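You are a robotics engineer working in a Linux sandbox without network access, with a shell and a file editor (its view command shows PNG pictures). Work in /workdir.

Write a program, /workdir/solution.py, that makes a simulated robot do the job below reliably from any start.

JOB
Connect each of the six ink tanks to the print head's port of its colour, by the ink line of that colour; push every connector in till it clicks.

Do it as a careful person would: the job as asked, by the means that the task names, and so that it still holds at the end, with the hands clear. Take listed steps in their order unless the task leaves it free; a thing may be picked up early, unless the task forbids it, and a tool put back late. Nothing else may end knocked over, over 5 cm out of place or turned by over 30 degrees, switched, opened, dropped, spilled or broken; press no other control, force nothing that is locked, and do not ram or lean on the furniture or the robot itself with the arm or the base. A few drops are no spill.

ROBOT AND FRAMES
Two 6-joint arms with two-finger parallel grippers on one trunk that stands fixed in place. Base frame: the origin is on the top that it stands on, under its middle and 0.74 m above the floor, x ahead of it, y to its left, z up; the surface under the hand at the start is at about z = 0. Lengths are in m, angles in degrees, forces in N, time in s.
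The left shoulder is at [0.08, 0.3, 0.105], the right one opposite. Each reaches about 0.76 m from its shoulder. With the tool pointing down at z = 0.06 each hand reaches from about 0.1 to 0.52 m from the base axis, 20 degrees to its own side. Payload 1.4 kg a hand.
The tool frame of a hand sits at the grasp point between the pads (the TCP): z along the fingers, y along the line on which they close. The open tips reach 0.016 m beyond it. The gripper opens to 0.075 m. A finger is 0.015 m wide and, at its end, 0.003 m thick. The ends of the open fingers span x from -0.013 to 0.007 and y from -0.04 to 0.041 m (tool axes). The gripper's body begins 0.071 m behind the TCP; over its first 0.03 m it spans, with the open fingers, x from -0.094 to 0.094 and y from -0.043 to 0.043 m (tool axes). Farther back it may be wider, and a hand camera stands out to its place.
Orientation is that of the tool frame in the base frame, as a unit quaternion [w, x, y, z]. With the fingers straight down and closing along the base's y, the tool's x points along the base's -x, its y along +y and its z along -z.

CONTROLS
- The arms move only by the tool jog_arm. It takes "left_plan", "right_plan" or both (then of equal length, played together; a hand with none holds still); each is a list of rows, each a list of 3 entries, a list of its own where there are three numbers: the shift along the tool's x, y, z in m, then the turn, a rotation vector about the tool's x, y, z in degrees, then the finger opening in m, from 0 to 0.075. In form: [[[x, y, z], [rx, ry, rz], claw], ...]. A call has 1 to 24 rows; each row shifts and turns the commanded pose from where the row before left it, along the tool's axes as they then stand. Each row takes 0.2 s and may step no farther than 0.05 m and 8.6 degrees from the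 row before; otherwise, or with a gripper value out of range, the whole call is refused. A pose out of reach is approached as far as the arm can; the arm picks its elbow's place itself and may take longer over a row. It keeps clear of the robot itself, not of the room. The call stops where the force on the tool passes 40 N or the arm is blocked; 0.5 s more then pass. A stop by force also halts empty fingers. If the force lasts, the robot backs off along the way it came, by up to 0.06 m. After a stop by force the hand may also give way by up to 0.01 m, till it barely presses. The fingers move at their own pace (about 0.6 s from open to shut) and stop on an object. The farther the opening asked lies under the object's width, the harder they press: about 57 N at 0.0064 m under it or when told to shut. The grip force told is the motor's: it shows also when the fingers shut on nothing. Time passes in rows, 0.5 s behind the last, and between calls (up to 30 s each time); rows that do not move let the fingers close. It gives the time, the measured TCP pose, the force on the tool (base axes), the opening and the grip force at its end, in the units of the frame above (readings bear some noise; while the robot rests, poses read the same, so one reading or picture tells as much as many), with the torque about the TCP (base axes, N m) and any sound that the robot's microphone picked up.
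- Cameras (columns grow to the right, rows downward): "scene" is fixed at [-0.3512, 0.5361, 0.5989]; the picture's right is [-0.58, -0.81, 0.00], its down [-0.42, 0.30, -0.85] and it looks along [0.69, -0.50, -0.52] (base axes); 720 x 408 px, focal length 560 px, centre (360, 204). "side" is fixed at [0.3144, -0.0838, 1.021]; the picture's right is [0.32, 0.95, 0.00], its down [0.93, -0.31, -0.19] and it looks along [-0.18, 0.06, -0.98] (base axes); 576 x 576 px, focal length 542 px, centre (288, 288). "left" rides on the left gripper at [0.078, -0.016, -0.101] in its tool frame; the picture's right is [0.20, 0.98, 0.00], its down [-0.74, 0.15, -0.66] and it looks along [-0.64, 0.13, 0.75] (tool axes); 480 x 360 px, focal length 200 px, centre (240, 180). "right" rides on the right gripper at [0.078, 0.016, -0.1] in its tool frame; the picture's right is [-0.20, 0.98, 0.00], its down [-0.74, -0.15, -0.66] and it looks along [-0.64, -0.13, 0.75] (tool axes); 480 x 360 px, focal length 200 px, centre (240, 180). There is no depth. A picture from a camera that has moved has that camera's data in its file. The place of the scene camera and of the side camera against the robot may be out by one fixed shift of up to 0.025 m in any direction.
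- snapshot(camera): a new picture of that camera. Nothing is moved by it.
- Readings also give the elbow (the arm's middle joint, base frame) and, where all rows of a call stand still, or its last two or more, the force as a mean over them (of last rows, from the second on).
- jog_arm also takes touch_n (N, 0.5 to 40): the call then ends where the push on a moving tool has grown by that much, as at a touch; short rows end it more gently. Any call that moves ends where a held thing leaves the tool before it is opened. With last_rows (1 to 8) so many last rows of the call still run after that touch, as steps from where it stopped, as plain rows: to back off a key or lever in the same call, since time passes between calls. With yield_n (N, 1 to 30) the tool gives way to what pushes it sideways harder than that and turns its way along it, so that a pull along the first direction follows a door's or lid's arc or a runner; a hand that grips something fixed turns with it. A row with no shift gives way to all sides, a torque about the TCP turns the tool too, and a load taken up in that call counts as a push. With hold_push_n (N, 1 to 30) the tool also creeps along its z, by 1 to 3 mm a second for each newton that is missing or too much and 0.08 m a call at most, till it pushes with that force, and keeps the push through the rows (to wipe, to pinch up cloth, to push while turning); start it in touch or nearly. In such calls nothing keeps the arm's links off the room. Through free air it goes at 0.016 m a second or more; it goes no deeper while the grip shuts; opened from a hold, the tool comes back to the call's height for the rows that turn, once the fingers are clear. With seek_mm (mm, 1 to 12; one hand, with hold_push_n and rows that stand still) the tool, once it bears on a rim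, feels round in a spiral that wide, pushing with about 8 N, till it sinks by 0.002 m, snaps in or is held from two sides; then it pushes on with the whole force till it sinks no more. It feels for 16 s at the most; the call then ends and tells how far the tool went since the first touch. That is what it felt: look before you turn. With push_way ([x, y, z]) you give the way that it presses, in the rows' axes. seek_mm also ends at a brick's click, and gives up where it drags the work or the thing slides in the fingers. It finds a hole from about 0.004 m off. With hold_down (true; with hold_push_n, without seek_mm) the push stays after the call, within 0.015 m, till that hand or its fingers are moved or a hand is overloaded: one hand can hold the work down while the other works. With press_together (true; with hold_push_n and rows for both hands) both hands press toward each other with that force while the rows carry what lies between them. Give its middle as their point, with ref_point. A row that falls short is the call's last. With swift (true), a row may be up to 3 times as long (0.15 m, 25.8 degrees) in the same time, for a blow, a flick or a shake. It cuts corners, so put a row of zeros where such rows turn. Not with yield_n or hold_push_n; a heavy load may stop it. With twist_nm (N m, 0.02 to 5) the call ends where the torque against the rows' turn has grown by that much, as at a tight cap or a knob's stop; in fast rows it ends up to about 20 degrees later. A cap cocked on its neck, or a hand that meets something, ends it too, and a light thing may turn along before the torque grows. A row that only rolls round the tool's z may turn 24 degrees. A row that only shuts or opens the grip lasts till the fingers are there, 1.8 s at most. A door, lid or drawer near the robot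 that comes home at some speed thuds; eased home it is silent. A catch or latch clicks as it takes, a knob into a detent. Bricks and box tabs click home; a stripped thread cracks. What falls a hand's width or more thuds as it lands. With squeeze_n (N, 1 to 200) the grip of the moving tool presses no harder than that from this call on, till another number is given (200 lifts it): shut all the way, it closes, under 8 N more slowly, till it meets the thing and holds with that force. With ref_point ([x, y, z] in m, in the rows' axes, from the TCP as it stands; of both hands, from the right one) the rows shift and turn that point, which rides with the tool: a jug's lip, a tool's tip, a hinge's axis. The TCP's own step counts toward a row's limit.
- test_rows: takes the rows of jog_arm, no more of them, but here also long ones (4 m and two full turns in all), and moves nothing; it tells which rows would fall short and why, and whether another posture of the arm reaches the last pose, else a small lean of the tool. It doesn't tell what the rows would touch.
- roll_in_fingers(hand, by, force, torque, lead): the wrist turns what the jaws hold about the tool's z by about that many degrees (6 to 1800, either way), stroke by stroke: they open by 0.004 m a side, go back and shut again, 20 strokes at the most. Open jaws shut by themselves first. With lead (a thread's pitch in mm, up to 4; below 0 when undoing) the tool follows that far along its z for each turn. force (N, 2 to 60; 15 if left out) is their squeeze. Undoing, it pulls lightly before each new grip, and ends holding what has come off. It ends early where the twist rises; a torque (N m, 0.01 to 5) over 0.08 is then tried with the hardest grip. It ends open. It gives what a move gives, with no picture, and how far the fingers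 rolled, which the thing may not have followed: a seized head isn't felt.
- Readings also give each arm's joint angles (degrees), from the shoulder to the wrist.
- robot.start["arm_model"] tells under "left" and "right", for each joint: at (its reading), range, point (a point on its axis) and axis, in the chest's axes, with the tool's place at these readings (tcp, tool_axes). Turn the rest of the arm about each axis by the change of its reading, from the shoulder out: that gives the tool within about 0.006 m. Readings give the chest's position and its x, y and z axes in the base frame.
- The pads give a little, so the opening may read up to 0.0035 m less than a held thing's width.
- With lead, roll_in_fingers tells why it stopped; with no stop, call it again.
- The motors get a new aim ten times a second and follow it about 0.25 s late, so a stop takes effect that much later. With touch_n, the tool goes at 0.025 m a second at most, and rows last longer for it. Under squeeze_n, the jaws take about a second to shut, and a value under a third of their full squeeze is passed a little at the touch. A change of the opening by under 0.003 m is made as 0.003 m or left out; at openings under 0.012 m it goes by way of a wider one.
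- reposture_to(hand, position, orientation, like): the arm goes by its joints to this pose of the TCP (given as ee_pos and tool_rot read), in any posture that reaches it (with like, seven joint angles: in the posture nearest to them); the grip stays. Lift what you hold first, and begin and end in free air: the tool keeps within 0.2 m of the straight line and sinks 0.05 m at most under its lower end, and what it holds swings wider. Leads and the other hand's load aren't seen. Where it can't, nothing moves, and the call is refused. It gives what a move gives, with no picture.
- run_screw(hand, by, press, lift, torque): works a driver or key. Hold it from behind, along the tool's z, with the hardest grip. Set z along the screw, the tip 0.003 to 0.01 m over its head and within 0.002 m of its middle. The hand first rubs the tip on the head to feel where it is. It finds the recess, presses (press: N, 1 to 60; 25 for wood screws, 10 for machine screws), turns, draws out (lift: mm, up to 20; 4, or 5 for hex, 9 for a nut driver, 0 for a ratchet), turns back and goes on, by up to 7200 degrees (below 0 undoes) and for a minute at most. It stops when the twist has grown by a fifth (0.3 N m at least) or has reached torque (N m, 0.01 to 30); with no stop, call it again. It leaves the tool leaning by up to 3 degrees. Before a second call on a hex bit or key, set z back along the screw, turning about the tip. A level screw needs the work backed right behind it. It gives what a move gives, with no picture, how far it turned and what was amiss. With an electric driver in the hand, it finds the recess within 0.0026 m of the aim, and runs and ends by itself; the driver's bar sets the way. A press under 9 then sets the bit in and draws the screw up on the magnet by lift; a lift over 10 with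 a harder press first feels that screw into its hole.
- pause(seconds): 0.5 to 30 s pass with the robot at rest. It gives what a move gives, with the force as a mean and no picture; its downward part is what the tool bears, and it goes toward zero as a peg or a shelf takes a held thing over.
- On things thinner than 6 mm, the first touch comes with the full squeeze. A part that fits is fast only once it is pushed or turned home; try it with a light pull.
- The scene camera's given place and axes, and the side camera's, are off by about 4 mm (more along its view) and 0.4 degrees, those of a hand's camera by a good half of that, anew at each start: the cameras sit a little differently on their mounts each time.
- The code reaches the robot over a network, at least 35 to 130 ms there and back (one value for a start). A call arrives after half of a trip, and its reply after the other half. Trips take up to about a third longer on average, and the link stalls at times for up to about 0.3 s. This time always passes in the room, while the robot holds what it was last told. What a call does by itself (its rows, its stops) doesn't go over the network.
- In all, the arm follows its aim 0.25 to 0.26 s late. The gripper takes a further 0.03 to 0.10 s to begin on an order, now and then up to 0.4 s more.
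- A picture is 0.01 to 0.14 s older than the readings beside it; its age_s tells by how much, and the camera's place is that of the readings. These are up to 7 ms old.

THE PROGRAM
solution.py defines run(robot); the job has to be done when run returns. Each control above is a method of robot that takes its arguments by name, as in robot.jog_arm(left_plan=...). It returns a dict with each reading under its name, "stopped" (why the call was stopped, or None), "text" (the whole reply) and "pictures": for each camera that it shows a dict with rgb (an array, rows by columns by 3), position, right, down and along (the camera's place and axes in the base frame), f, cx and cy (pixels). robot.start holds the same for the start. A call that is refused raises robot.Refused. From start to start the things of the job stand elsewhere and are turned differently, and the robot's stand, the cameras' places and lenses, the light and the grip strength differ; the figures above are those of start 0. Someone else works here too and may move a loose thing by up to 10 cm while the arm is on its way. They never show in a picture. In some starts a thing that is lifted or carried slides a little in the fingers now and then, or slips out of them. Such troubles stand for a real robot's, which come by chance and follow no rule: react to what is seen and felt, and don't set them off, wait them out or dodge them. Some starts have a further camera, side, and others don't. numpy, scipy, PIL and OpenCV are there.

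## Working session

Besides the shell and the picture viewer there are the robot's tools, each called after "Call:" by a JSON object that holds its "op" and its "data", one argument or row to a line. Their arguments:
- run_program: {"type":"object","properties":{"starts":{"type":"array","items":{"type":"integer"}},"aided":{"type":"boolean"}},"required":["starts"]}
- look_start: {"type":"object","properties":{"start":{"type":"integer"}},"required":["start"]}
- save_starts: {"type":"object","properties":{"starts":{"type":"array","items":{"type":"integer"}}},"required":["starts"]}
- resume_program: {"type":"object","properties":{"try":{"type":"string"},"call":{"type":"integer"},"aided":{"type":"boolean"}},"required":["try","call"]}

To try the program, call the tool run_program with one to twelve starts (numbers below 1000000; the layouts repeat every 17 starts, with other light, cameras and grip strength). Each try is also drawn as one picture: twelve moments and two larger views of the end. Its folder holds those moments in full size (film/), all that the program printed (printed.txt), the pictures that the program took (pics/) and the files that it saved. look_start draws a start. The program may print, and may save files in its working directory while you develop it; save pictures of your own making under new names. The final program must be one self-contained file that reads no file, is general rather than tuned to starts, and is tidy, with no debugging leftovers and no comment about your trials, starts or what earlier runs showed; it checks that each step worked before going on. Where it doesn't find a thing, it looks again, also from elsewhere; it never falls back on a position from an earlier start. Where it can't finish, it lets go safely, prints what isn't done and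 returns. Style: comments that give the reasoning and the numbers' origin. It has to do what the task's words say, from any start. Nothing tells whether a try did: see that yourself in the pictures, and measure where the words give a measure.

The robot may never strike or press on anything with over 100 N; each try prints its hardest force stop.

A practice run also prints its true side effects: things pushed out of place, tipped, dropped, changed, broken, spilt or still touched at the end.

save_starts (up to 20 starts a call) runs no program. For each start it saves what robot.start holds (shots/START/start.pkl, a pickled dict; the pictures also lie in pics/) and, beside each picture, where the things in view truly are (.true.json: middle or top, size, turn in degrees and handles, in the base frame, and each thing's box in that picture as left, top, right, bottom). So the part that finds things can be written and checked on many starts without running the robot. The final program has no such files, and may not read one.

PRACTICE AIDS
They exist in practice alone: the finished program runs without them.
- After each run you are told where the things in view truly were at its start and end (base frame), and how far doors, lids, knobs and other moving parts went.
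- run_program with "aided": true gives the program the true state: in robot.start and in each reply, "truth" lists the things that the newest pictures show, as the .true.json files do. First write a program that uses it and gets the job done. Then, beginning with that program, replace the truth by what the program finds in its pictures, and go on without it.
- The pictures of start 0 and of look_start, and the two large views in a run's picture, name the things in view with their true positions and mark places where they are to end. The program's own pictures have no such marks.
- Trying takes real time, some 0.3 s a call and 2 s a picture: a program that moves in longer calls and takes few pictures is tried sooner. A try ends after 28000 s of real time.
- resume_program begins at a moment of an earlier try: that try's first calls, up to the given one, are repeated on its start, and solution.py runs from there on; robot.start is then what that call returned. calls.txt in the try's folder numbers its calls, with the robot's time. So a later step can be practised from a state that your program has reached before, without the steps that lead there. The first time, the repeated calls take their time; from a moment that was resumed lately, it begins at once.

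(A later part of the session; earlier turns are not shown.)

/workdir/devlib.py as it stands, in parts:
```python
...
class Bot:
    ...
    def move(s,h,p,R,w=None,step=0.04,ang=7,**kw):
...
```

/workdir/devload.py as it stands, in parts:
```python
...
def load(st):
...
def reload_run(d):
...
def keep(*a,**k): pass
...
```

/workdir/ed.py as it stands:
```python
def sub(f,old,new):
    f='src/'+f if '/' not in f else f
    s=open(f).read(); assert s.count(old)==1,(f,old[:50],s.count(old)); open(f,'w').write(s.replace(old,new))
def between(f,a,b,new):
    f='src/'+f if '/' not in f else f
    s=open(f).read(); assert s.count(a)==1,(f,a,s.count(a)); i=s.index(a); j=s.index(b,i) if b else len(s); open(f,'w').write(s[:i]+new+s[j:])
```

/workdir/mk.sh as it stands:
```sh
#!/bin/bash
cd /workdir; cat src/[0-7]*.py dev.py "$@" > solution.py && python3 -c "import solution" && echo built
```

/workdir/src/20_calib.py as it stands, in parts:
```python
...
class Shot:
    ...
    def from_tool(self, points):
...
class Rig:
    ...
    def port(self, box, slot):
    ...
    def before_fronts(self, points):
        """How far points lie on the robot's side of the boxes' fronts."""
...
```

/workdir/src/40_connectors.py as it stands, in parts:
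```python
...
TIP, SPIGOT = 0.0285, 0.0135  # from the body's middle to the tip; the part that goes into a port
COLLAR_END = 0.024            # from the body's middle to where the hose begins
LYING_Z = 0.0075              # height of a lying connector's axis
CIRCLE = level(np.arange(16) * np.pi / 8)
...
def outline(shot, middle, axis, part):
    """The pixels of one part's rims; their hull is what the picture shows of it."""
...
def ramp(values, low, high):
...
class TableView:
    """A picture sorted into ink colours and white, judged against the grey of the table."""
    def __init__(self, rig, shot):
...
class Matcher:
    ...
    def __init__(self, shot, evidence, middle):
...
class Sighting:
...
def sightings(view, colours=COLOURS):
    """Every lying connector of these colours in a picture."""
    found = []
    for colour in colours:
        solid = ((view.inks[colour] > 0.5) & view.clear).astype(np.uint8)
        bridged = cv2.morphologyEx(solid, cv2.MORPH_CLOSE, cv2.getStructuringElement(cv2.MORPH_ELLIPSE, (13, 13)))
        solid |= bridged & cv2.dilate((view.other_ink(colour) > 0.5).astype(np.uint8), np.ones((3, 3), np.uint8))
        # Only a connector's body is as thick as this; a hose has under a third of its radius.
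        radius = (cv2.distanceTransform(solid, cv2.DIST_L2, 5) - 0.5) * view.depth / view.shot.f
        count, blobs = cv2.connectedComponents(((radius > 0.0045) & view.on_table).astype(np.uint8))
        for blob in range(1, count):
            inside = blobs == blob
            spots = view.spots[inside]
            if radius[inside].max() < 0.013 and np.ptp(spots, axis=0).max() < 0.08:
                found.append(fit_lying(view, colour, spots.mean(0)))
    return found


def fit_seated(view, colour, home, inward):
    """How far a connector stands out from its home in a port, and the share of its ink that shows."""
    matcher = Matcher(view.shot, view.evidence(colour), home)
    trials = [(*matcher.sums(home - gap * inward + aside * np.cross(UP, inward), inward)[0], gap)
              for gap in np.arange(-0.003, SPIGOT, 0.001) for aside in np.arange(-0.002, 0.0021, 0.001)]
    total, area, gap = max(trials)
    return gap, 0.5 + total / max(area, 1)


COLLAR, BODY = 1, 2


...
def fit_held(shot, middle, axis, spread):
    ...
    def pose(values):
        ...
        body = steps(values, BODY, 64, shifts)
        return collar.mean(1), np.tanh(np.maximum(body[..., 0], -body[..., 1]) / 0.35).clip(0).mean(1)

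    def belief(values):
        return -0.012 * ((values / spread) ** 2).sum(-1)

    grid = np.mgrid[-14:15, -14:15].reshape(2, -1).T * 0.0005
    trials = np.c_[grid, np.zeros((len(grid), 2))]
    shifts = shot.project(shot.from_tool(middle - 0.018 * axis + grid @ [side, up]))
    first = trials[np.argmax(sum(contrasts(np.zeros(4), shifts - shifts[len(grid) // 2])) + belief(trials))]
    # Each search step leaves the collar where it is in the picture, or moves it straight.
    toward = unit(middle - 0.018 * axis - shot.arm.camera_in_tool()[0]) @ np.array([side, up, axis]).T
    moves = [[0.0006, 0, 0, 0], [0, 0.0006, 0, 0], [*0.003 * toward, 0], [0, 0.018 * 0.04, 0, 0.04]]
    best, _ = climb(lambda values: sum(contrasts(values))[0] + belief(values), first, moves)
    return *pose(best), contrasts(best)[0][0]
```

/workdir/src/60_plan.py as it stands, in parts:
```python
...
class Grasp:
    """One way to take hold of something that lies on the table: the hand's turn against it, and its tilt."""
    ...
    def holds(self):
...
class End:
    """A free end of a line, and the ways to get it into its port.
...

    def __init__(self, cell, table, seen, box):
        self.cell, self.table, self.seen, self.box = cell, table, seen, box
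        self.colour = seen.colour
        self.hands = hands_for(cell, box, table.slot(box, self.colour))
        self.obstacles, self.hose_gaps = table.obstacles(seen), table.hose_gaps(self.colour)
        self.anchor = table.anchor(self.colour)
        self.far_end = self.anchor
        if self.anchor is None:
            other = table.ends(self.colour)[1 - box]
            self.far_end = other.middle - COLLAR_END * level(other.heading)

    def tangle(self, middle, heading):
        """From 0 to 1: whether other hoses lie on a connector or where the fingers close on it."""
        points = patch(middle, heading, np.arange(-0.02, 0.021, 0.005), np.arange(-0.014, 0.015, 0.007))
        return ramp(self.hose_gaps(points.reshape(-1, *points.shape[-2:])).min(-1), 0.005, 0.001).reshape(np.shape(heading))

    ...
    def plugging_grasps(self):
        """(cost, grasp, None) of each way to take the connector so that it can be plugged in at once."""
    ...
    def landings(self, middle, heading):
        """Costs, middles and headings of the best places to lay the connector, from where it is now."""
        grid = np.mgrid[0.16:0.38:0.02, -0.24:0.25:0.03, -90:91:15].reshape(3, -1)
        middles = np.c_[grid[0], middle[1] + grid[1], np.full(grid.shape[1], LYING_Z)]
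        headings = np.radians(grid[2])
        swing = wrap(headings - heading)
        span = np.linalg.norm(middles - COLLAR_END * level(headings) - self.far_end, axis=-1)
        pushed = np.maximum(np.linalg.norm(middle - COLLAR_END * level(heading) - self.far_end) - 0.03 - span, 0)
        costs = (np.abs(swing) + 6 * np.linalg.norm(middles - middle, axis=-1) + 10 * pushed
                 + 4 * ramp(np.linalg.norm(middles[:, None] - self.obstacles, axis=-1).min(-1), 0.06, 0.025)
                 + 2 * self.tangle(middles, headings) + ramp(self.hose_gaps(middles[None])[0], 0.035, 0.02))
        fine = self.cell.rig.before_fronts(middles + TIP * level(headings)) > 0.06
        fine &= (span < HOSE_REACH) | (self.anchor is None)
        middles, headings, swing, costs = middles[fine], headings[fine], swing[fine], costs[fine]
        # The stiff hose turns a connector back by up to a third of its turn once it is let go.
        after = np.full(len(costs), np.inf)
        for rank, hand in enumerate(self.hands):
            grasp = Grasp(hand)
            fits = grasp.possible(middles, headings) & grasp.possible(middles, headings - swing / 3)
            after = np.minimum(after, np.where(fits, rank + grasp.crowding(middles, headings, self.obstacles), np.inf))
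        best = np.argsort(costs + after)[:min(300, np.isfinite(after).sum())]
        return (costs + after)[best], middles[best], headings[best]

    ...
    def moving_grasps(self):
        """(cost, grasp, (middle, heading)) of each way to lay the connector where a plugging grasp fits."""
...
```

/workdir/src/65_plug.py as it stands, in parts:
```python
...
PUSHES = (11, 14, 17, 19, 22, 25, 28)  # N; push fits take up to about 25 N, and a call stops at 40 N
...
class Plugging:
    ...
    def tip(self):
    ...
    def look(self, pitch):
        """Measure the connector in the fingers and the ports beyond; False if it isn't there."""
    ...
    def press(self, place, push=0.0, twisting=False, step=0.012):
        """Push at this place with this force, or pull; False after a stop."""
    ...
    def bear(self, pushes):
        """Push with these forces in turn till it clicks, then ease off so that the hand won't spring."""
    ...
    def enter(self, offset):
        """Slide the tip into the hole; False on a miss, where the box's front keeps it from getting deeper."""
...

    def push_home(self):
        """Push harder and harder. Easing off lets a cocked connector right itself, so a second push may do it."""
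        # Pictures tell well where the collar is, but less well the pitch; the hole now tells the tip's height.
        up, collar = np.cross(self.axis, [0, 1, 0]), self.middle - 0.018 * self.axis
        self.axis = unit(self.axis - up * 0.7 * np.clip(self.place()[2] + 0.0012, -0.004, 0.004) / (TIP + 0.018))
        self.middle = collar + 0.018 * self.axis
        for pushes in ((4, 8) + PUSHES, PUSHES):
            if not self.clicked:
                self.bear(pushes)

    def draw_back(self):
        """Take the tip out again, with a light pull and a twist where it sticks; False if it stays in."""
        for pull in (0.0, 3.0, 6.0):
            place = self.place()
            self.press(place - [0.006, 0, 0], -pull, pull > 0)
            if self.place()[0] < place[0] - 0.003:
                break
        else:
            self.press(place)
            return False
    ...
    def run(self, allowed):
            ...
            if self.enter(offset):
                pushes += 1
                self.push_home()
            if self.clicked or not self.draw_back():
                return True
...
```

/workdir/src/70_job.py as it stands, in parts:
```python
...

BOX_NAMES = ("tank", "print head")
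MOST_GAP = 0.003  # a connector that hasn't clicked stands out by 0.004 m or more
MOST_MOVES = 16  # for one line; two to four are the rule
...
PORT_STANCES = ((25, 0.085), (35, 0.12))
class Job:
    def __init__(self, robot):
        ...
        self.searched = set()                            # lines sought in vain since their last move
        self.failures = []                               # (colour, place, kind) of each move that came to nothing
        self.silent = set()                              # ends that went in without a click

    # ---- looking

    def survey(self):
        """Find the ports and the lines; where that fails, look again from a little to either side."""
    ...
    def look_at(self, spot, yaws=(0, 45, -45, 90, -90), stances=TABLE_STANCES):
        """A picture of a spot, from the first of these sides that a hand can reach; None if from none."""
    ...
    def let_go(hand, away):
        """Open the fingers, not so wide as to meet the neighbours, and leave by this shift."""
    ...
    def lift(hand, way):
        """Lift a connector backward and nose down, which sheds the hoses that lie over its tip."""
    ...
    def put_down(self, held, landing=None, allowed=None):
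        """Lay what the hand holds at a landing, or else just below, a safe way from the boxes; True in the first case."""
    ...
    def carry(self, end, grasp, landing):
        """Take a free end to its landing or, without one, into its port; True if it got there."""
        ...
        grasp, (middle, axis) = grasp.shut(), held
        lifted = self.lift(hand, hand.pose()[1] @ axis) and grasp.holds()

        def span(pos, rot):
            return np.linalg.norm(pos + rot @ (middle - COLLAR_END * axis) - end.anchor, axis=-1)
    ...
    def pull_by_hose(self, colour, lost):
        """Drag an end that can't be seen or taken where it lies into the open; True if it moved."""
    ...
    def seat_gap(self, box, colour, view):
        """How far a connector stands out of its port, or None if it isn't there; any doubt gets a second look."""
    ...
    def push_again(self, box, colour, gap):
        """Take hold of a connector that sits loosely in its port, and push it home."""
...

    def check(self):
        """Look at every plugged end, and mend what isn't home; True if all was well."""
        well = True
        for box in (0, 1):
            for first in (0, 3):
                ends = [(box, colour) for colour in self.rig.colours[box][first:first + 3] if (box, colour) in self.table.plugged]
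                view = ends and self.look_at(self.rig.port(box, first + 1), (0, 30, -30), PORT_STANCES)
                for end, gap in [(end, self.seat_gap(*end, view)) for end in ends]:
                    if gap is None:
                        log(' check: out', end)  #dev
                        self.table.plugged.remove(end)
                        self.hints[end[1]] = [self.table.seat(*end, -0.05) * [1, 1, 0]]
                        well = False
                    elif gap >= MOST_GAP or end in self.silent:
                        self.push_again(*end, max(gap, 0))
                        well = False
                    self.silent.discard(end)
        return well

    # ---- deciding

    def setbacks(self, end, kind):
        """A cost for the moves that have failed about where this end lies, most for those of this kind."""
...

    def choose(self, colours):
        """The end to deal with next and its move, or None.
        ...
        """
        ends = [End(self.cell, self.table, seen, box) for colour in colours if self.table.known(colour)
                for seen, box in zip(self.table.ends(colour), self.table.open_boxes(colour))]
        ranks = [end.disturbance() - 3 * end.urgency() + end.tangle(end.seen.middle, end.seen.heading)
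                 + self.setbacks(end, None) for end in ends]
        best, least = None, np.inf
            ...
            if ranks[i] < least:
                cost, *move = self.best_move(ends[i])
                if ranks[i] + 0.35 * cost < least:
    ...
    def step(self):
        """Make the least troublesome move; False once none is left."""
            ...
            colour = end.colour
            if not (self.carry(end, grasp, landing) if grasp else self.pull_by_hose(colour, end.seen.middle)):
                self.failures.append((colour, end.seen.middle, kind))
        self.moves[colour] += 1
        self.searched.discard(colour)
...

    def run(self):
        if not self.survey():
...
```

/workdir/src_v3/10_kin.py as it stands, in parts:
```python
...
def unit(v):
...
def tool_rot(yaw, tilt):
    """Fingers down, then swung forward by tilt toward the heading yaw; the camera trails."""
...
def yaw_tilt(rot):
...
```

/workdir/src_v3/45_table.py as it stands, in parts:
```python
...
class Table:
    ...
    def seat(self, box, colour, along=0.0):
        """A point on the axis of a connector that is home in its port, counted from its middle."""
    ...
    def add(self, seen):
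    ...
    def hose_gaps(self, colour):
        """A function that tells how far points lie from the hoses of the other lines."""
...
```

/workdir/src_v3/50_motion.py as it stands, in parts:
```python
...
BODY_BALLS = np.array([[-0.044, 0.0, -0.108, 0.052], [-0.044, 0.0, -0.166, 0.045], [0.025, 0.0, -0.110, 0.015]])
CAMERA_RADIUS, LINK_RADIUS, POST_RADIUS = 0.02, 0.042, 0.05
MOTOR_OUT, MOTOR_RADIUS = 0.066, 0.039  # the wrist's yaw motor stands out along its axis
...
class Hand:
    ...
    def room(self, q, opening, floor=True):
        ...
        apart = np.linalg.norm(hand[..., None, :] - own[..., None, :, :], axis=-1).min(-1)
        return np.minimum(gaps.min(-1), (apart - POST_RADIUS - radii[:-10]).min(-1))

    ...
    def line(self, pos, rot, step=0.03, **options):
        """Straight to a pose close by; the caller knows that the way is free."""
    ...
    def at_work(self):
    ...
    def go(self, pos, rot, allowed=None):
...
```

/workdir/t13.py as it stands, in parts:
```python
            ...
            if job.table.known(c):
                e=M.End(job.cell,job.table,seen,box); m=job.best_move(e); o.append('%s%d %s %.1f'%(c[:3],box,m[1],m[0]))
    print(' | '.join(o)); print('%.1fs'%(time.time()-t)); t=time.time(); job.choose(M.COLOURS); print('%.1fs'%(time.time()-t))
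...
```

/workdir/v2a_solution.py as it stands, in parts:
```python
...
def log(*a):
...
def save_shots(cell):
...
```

```bash
cd /workdir && cat > /tmp/p2.py <<'EOF'
from ed import *
sub('50_motion.py',"CAMERA_RADIUS, LINK_RADIUS, POST_RADIUS = 0.02, 0.042, 0.05","CAMERA_RADIUS, LINK_RADIUS, POST_RADIUS, SHOULDER_RADIUS = 0.02, 0.042, 0.05, 0.055")
sub('50_motion.py',"(apart - POST_RADIUS - radii[:-10])","(apart - SHOULDER_RADIUS - radii[:-10])")
between('65_plug.py',"    def push_home(self","    def draw_back(",'''    def correct_pitch(self):
        """Pictures tell well where the collar is, but less well the pitch; the hole now tells the tip's height."""
        up, collar = np.cross(self.axis, [0, 1, 0]), self.middle - COLLAR_MIDDLE * self.axis
        rise = -0.7 * np.clip(self.place()[2] + 0.0012, -0.004, 0.004)  # a tip that is in reads 0.0012 m low on average
        self.axis = unit(self.axis + up * rise / (TIP + COLLAR_MIDDLE))
        self.middle = collar + COLLAR_MIDDLE * self.axis

    def push_home(self):
        """Push harder and harder. Easing off lets a cocked connector right itself, so a second push may do it."""
        for pushes in ((4, 8) + PUSHES, PUSHES):
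            if not self.clicked:
                self.bear(pushes)

''')
sub('65_plug.py',"""                pushes += 1
""","""                pushes += 1
                self.correct_pitch()
""")
sub('40_connectors.py',"LYING_Z = 0.0075 ","COLLAR_MIDDLE = 0.018         # and to the middle of what shows of the white collar\nLYING_Z = 0.0075 ")
s=open('src/40_connectors.py').read()
s=s.replace("middle - 0.018 * axis","middle - COLLAR_MIDDLE * axis").replace("[0, 0.018 * 0.04, 0, 0.04]","[0, COLLAR_MIDDLE * 0.04, 0, 0.04]"); open('src/40_connectors.py','w').write(s)
# ---- 5: history
sub('60_plan.py',"""    def __init__(self, cell, table, seen, box):
        self.cell, self.table, self.seen, self.box = cell, table, seen, box
        self.colour = seen.colour
""","""    def __init__(self, cell, table, seen, box, history):
        self.cell, self.table, self.seen, self.box = cell, table, seen, box
        self.colour = seen.colour
        self.history = history  # (place, kind, grasp, whether it failed) of the line's moves so far
""")
sub('60_plan.py',"""    def tangle(self""",'''    def setbacks(self, middle, kind=None, grasp=None):
        """A cost for each move that has failed about there, and more for making any move again in the same way."""
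        cost = 0.0
        for place, tried_kind, tried, failed in self.history:
            alike = (kind == tried_kind) * (1 + bool(grasp and tried and (grasp.hand, grasp.tilt) == (tried.hand, tried.tilt)))
            cost = cost + (np.linalg.norm(middle - place, axis=-1) < 0.08) * (failed + 1.5 * alike)
        return cost

    def tangle(self''')
sub('60_plan.py',"""+ 2 * self.tangle(middles, headings) + ramp(self.hose_gaps(middles[None])[0], 0.035, 0.02))""","""+ 2 * self.tangle(middles, headings) + ramp(self.hose_gaps(middles[None])[0], 0.035, 0.02)
                 + self.setbacks(middles, "plug"))""")
sub('60_plan.py',"""        return found


def hose_pull""",'''        return found

    def best_move(self):
        """(cost, kind, grasp, landing): plug it in, move it to a better place, or at worst pull it out by its hose."""
        def priced(kind, options):
            return [(cost + self.setbacks(self.seen.middle, kind, grasp), kind, grasp, landing) for cost, grasp, landing in options]

        moves = priced("pull", [(12, None, None)]) + priced("plug", self.plugging_grasps())
        if min(move[0] for move in moves) > 3 + self.setbacks(self.seen.middle, "move"):
            moves += priced("move", self.moving_grasps())
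        return min(moves, key=lambda move: move[0])


def hose_pull''')
between('70_job.py',"    def setbacks(self","    def choose(self","")
sub('70_job.py',"End(self.cell, self.table, seen, box) for","End(self.cell, self.table, seen, box, self.history[colour]) for")
sub('70_job.py',"self.setbacks(end, None)","end.setbacks(end.seen.middle)")
sub('70_job.py',"self.best_move(ends[i])","ends[i].best_move()")
sub('70_job.py',"""            if not (self.carry(end, grasp, landing) if grasp else self.pull_by_hose(colour, end.seen.middle)):
                self.failures.append((colour, end.seen.middle, kind))
""","""            done = self.carry(end, grasp, landing) if grasp else self.pull_by_hose(colour, end.seen.middle)
            self.history[colour].append((end.seen.middle, kind, grasp, not done))
""")
sub('70_job.py',"""        self.failures = []                               # (colour, place, kind) of each move that came to nothing
""","""        self.history = {colour: [] for colour in COLOURS}
""")
sub('70_job.py',"""        self.silent = set()                              # ends that went in without a click
""","""        self.silent = set()                              # ends that went in without a click
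        self.home = set()                                # ends that the last check saw fully in
""")
between('70_job.py',"    def check(self","    # ---- deciding",'''    def check(self):
        """Look at every plugged end, and mend what isn't home; True if all was well."""
        self.home, well = set(), True
        for box in (0, 1):
            for first in (0, 3):
                ends = [(box, colour) for colour in self.rig.colours[box][first:first + 3] if (box, colour) in self.table.plugged]
                view = ends and self.look_at(self.rig.port(box, first + 1), (0, 30, -30), PORT_STANCES)
                for end, gap in [(end, self.seat_gap(*end, view)) for end in ends]:
                    if gap is None:
                        log(' check: out', end)  #dev
                        self.table.plugged.remove(end)
                        self.hints[end[1]] = [self.table.seat(*end, -0.05) * [1, 1, 0]]
                    elif gap >= MOST_GAP or end in self.silent:
                        self.push_again(*end, max(gap, 0))
                    else:
                        self.home.add(end)
                    well &= end in self.home
                    self.silent.discard(end)
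        return well

''')
between('70_job.py',"    def run(self):",None,'''    def work(self):
        """One round of plugging and checking; True if another one would bring nothing."""
        if self.rig.tanks is None and not self.survey():
            return True
        log('boxes', self.rig.boxes.ravel(), len(self.table.loose), 'loose', self.rig.tanks, *[(a.errors[2, :3] * 1e3).round(1) if a.fingertip is not None else None for a in self.rig.arms.values()])  #dev
        while self.step():
            pass
        return self.check()

    def release(self):
        """After an interruption: let go of what a hand holds, in its port or on the table."""
        for hand in self.hands.values():
            if hand.towing:
                pos, rot = hand.pose()
                if self.rig.before_fronts(pos) < 0.03:
                    self.let_go(hand, -0.055 * rot[:, 2])
                else:
                    self.put_down(Grasp(hand, 0.0, yaw_tilt(rot)[1]))
                self.table.loose.clear()

    def leave(self):
        """Take the hands clear, and tell what isn't done."""
        for hand in self.hands.values():
            if hand.at_work() and not hand.go(*hand.rest):
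                pos, rot = hand.pose()
                hand.line(pos + [-0.05, 0, 0.05], rot, touch_n=10)
        if self.rig.tanks is None:
            print("Not done: the ports were not found, so no line is connected.")
            return
        missing = [f"{colour} at the {'tank' if box == self.rig.tanks else 'print head'}"
                   for colour in COLOURS for box in (0, 1) if (box, colour) not in self.home]
        print("Not done: " + ", ".join(missing) + "." if missing else "All twelve connectors are home.")


def run(robot):
    job = Job(robot)
    for _ in range(4):
        try:
            if job.work():
                break
        except Exception as error:  # whatever it was, no hand may be left holding a line
            print("Interrupted:", repr(error))
            import traceback; log(traceback.format_exc())  #dev
            job.release()
    job.leave()
    log('end t', job.cell.reply['time_s']); save_shots(job.cell)  #dev
''')
sub('70_job.py','BOX_NAMES = ("tank", "print head")\n','')
EOF
python3 /tmp/p2.py && sed -i 's/M.End(job.cell,job.table,seen,box); m=job.best_move(e)/M.End(job.cell,job.table,seen,box,[]); m=e.best_move()/' t13.py && ./mk.sh && python3 t13.py "[12]" x 2>&1 | cut -c1-200 | tail -70
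```

```text
built
   lag 0
   held [-2.8  5.3 18.1] tilt 40.1 c 0.44 rings 4 bias [  25.6 -329.6   15.1] place [ -15.7 -324.9   52.1] w 0.0
   lag 0
   held [-2.8  5.4 18. ] tilt 39.8 c 0.45 rings 4 bias [  98.6 -449.   118.3] place [ -15.6 -324.9   52.2] w 0.0
   lined [ -71.1 -304.9  -22.1]
   press [9.  0.  0.5] 0.0 -> [ -62.8 -305.7  -22.1] yt [ 1.1 41. ] F [-1.3, 0.8, 0.0] 
   press [ -61.3 -305.7  -21.3] 4.0 -> [ -47.9 -305.8  -12.9] yt [-0.1 44.7] F [-1.3, 0.8, 0.0] 
   press [ -46.4 -305.7  -21.3] 6.0 -> [ -26.4 -305.9   -8.3] yt [-0.9 46.5] F [-1.3, 0.8, 0.0] 
   runaway [-0.0264 -0.3059 -0.0083]
   press [ -47.9 -305.7  -21.3] 0.0 -> [ -47.9 -305.7  -21.3] yt [ 1.1 41. ] F [-1.3, 0.8, 0.0] 
   entered [ -47.9 -305.7  -21.3]
   press [ -53.9 -305.7  -21.3] -0.0 -> [ -53.9 -305.7  -21.3] yt [ 1.1 41. ] F [-1.3, 0.8, 0.0] 
   press [-16.   0.   0.] 0.0 -> [ -77.7 -304.3  -22.4] yt [ 1.1 41. ] F [-1.3, 0.8, 0.0] 
   lag 0
   held [-2.8  5.6 17.6] tilt 39.8 c 0.44 rings 4 bias [ 160.8 -468.3  192.8] place [ -15.8 -324.8   52.5] w 0.0
   lined [ -48.4 -322.3    8.2]
   press [9.  0.  0.5] 0.0 -> [ -40.1 -322.5    8.3] yt [ 1.1 41. ] F [-1.3, 0.8, 0.0] 
   press [ -38.6 -322.5    9.1] 4.0 -> [ -25.4 -322.7   17.1] yt [ 0.1 44.7] F [-1.3, 0.8, 0.0] 
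   press [ -23.9 -322.5    9.1] 6.0 -> [  -4.2 -322.9   21.6] yt [-0.6 46.5] F [-1.3, 0.8, 0.0] 
   runaway [-0.0042 -0.3229  0.0216]
   press [ -25.4 -322.5    9.1] 0.0 -> [ -25.4 -322.5    9.1] yt [ 1.1 41. ] F [-1.3, 0.8, 0.0] 
   entered [ -25.4 -322.5    9.1]
   press [ -31.4 -322.5    9.1] -0.0 -> [ -31.4 -322.5    9.1] yt [ 1.1 41. ] F [-1.3, 0.8, 0.0] 
   press [-16.   0.   0.] 0.0 -> [ -55.  -322.3    7.9] yt [ 1.1 41. ] F [-1.3, 0.8, 0.0] 
   lag 0
   held [-2.6  6.  17.2] tilt 39.6 c 0.45 rings 4 bias [ 199.9 -470.   235.2] place [ -15.7 -324.4   52.9] w 0.0
   lined [ -33.1 -326.    28.1]
   press [9. 0. 4.] 0.0 -> [ -24.7 -325.7   28.2] yt [ 1.1 41. ] F [-1.3, 0.8, 0.0] 
   press [ -23.2 -325.7   29. ] 4.0 -> [ -10.2 -326.1   36.8] yt [ 0.2 44.7] F [-1.3, 0.8, 0.0] 
   press [  -8.7 -325.7   29. ] 6.0 -> [  10.8 -326.2   41.2] yt [-0.4 46.5] F [-1.3, 0.8, 0.0] 
   runaway [ 0.0108 -0.3262  0.0412]
   press [ -10.2 -325.7   29. ] 0.0 -> [ -10.2 -325.7   29. ] yt [ 1.1 41. ] F [-1.3, 0.8, 0.0] 
   entered [ -10.2 -325.7   29. ]
   press [ -16.2 -325.7   29. ] -0.0 -> [ -16.2 -325.7   29. ] yt [ 1.1 41. ] F [-1.3, 0.8, 0.0] 
   press [-16.   0.   0.] 0.0 -> [ -39.6 -326.5   25.8] yt [ 1.1 41. ] F [-1.3, 0.8, 0.0] 
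   lag 0
   held [-2.4  6.1 16.8] tilt 39.6 c 0.45 rings 4 bias [ 223.3 -467.2  264.4] place [ -16.  -324.3   53.3] w 0.0
   lined [ -23.8 -326.5   36.4]
   press [ 9.  0. -3.] 0.0 -> [ -15.4 -325.9   36.4] yt [ 1.1 41. ] F [-1.3, 0.8, 0.0] 
   press [ -13.9 -325.9   37.2] 4.0 -> [  -1.  -326.4   44.9] yt [ 0.3 44.7] F [-1.3, 0.8, 0.0] 
   press [   0.5 -325.9   37.2] 6.0 -> [  19.9 -326.6   49.2] yt [-0.2 46.5] F [-1.3, 0.8, 0.0] 
   press [  21.  -325.9   37.2] 8.0 -> [  46.7 -326.7   53.8] yt [-1.  48.3] F [-1.3, 0.8, 0.0] 
   runaway [ 0.0467 -0.3267  0.0538]
   press [  19.5 -325.9   37.2] 0.0 -> [  19.5 -325.9   37.2] yt [ 1.1 41. ] F [-1.3, 0.8, 0.0] 
   entered [  19.5 -325.9   37.2]
   press [  21.  -325.9   35.2] 4.0 -> [  33.9 -326.3   43.4] yt [ 0.1 46.6] F [-1.3, 0.8, 0.0] 
   runaway [ 0.0339 -0.3263  0.0434]
   press [  19.5 -325.9   35.2] 0.0 -> [  19.5 -325.9   35.2] yt [ 1.1 43. ] F [-1.3, 0.8, 0.0] 
   press [  21.  -325.9   36. ] 11.0 -> [  55.2 -327.8   60. ] yt [-1.7 53. ] F [-1.3, 0.8, 0.0] 
   runaway [ 0.0552 -0.3278  0.06  ]
   press [  19.5 -325.9   36. ] 0.0 -> [  19.5 -325.9   36. ] yt [ 1.1 43. ] F [-1.3, 0.8, 0.0] 
   press [  13.5 -325.9   36. ] -0.0 -> [  13.5 -325.9   36. ] yt [ 1.1 43. ] F [-1.3, 0.8, 0.0] 
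   press [-16.   0.   0.] 0.0 -> [ -27.9 -327.1   38.7] yt [ 1.1 43. ] F [-1.3, 0.8, 0.0] 
   spare (np.float64(1.401768968712534), array([0.24  , 0.2053, 0.0075]), np.float64(0.2617993877991494))
 pull cyan None ('right', array([180.,   0.]), array([ 0.3281, -0.4613,  0.002 ]), 96, array([-0.0647,  0.0889,  0.    ]))
   down [ 0. -0. -0.] 
   down [ 0. -0. -0.] 
   grip 0.0
   lag 0
   seat 0 cyan 12.0 0.50
   seat 0 cyan 12.0 0.50
   seat 0 cyan 13.0 0.39
 check: out (0, 'cyan')
   press [11.  -0.   0.8] 4.0 -> [25.5 -2.8 13.5] yt [ 2.5 47.1] F [-0.2, 0.1, 0.5] 
   runaway [ 0.0255 -0.0028  0.0135]
   press [ 9.5 -0.   0.8] 0.0 -> [9.5 0.  0.8] yt [ 1.1 43. ] F [-0.2, 0.1, 0.5] 
   press [11.   0.   1.6] 11.0 -> [48.7 -5.9 38.4] yt [ 4.9 54. ] F [-0.2, 0.1, 0.5] 
   runaway [ 0.0487 -0.0059  0.0384]
   press [9.5 0.  1.6] 0.0 -> [9.5 0.  1.6] yt [ 1.1 43. ] F [-0.2, 0.1, 0.5] 
 again cyan 0 0.004 False 0.0
```

```bash
cd /workdir && cat > /tmp/p3.py <<'EOF'
from ed import *
between('65_plug.py',"    def bear(self","    def enter(",'''    def bear(self, pushes):
        """Push with these forces in turn till it clicks, then ease off so that the hand won't spring.

        Returns False where the hand runs off because nothing holds the tip.
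        """
        place = self.place() + [0, 0, 0.0008]  # the tip rests on the bottom of its hole, which has this much play
        steady = True
        for push in pushes:
            if self.clicked or not (self.grasp.holds() and self.press(place + [0.0015, 0, 0], push, push > 5)):
                break
            now = self.place()
            steady = now[0] < SPIGOT + 0.014 and np.abs(now - place)[1:].max() < 0.012
            if not steady:
                log('   runaway', now)  #dev
                break
            place[0] = min(now[0], SPIGOT + 0.006)
        self.press(place)
        return steady

''')
between('65_plug.py',"        for pushes in ((4, 8) + PUSHES, PUSHES):","    def draw_back(",'''        if not self.clicked and self.bear((4, 8) + PUSHES) and not self.clicked:
            self.bear(PUSHES)

''')
EOF
python3 /tmp/p3.py && ./mk.sh && cat sh.py && python3 - <<'EOF'
import pickle
d=pickle.load(open('/workdir/runs/012_start10/shots.pkl','rb'))
print([(i,s['tag']) for i,s in enumerate(d['shots'])][35:50])
EOF
python3 sh.py 1 0 012_start10:37,38,39,40,43,44
```

```text
built
# usage: sh.py scale crop(0/1) run:idx,idx run:idx ...
import sys,pickle,cv2
from mont import *
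sc=float(sys.argv[1]); crop=int(sys.argv[2]); ims=[];labs=[]
for a in sys.argv[3:]:
    r,idx=a.split(':'); L=pickle.load(open('runs/'+r+'/shots.pkl','rb'))['shots']
    for i in eval('['+idx+']'):
        if i<len(L): ims.append((L[i]['rgb'][70:220,150:350] if crop else L[i]['rgb'][:270])[...,::-1].copy()); labs.append(f"{r[-3:]} {i} {L[i]['tag']}")
mont(ims,int(1700//(ims[0].shape[1]*sc)),'viz/a.png',sc,labs)
[(35, 'held'), (36, 'held'), (37, 'hover'), (38, 'held'), (39, 'held'), (40, 'held'), (41, 'table'), (42, 'table'), (43, 'hover'), (44, 'held'), (45, 'held'), (46, 'held'), (47, 'table'), (48, 'table'), (49, 'hover')]
```

View /workdir/viz/a.png

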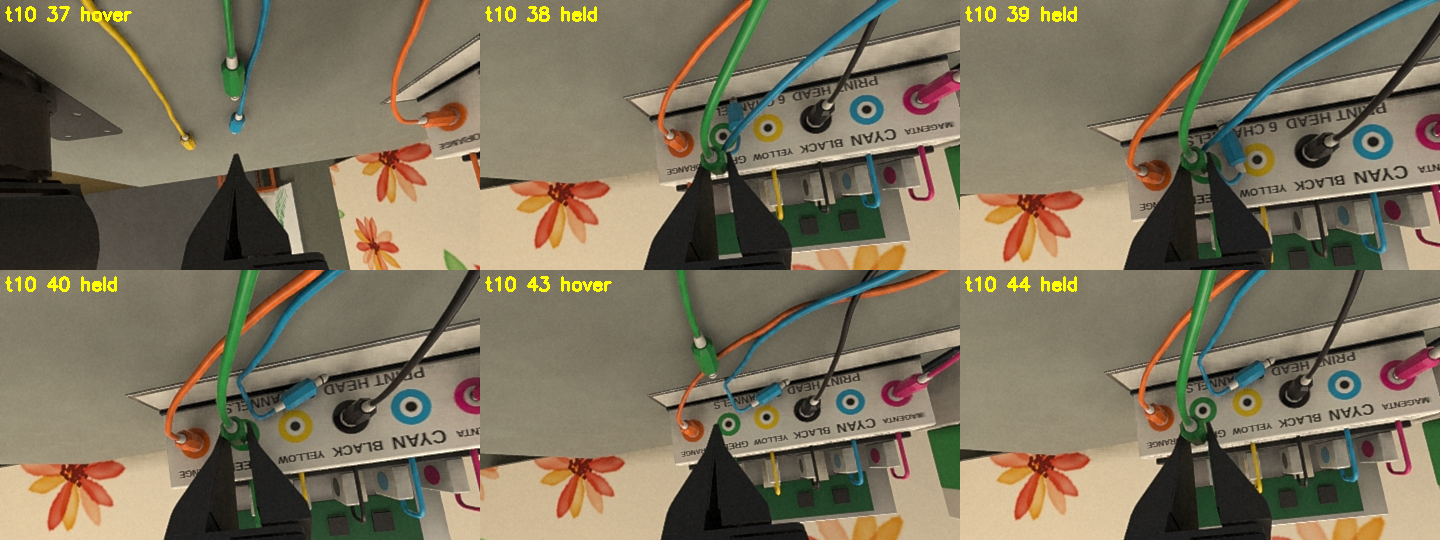

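```bash
cd /workdir && cat > t27.py <<'EOF'
exec(open('devload.py').read())
def beside_held(view, middle, axis):
    shot=view.shot
    body=np.zeros(view.clear.shape,np.uint8)
    for part in range(4):
        px=outline(shot,shot.from_tool(middle),shot.tool_rot@axis,part)
        cv2.fillConvexPoly(body,cv2.convexHull(np.round(px).astype(np.int32)),1)
    d=cv2.distanceTransform(1-body,cv2.DIST_L2,5)
    return (d>2)&(d<12)&view.clear
out=[]
for r in sys.argv[1:]:
    rig,shots=reload_run('runs/'+r)
    for i,(p,a,b) in enumerate(zip(shots,shots[1:],shots[2:]),1):
        if a.tag=='held' and b.tag=='held' and p.tag!='held':
            own=rig.colours[a.port[0]][a.port[1]]
            va,vb=TableView(rig,a),TableView(rig,b); z=beside_held(va,*a.held)
            n={c:int(((va.inks[c]>0.5)&(vb.inks[c]>0.5)&z).sum()) for c in COLOURS if c!=own}
            one={c:int(((va.inks[c]>0.5)&z).sum()) for c in COLOURS if c!=own}
            out.append((r,i,own,{c:(v,one[c]) for c,v in n.items() if v>3}))
for o in out:
    if o[3]: print(*o)
print(len(out))
EOF
python3 t27.py $(cd runs; ls -d 011_start* 012_start*)
```

```text
011_start1 24 yellow {'black': (23, 39)}
011_start1 28 cyan {'black': (17, 46)}
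011_start1 45 magenta {'black': (10, 41)}
011_start1 68 green {'black': (4, 30)}
011_start12 25 green {'black': (17, 46)}
011_start12 29 yellow {'black': (13, 80)}
011_start12 50 cyan {'black': (6, 85)}
011_start12 54 yellow {'black': (6, 51)}
011_start13 17 magenta {'black': (13, 39)}
011_start13 34 orange {'black': (11, 90)}
011_start13 44 yellow {'black': (11, 34)}
011_start13 54 cyan {'black': (20, 94)}
011_start13 72 green {'orange': (4, 5), 'black': (6, 25)}
011_start3 17 magenta {'black': (20, 45)}
011_start3 25 green {'black': (7, 34)}
011_start3 64 cyan {'black': (23, 38)}
011_start3 70 yellow {'black': (12, 47)}
011_start3 84 yellow {'black': (14, 55)}
011_start4 25 magenta {'black': (5, 22)}
011_start4 36 green {'black': (8, 28)}
011_start4 40 yellow {'black': (8, 35)}
011_start6 32 yellow {'black': (10, 39)}
011_start6 36 yellow {'black': (8, 18)}
012_start1 21 green {'black': (8, 59)}
012_start1 29 magenta {'black': (17, 54)}
012_start1 45 orange {'black': (10, 42)}
012_start1 58 green {'black': (14, 33)}
012_start1 67 yellow {'black': (18, 39)}
012_start1 73 yellow {'black': (7, 70)}
012_start1 76 cyan {'black': (20, 79)}
012_start10 35 orange {'black': (23, 33)}
012_start10 38 green {'cyan': (7, 16), 'black': (12, 71)}
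012_start10 44 green {'black': (23, 81)}
012_start10 62 green {'black': (14, 63)}
012_start10 123 cyan {'black': (34, 104)}
012_start10 143 cyan {'black': (10, 83)}
012_start12 47 cyan {'black': (23, 96)}
012_start12 50 green {'black': (19, 80)}
012_start12 57 yellow {'black': (29, 45)}
012_start12 78 yellow {'black': (22, 93)}
012_start14 25 black {'orange': (91, 114)}
012_start14 44 cyan {'black': (23, 94)}
012_start14 47 yellow {'black': (11, 87)}
012_start14 51 yellow {'black': (25, 49)}
012_start14 54 green {'black': (5, 53)}
012_start14 58 green {'black': (10, 96)}
012_start3 21 magenta {'black': (14, 55)}
012_start3 40 green {'black': (9, 88)}
012_start3 59 cyan {'black': (32, 78)}
012_start3 65 yellow {'black': (33, 59)}
012_start6 17 magenta {'black': (13, 43)}
012_start6 58 yellow {'black': (5, 65)}
012_start6 61 cyan {'black': (24, 62)}
012_start6 64 green {'black': (4, 77)}
148
```

```bash
cd /workdir && python3 sh.py 1 0 012_start14:24,25,26 && cat > /tmp/p4.py <<'EOF'
from ed import *
sub('70_job.py',"""        lifted = self.lift(hand, hand.pose()[1] @ axis) and grasp.holds()
""","""        lifted = self.lift(hand, hand.pose()[1] @ axis) and grasp.holds()
        keep(hand.look(), 'lifted', held=(middle, axis), colour=colour)  #dev
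""")
EOF
python3 /tmp/p4.py; ./mk.sh
```

```text
built
```

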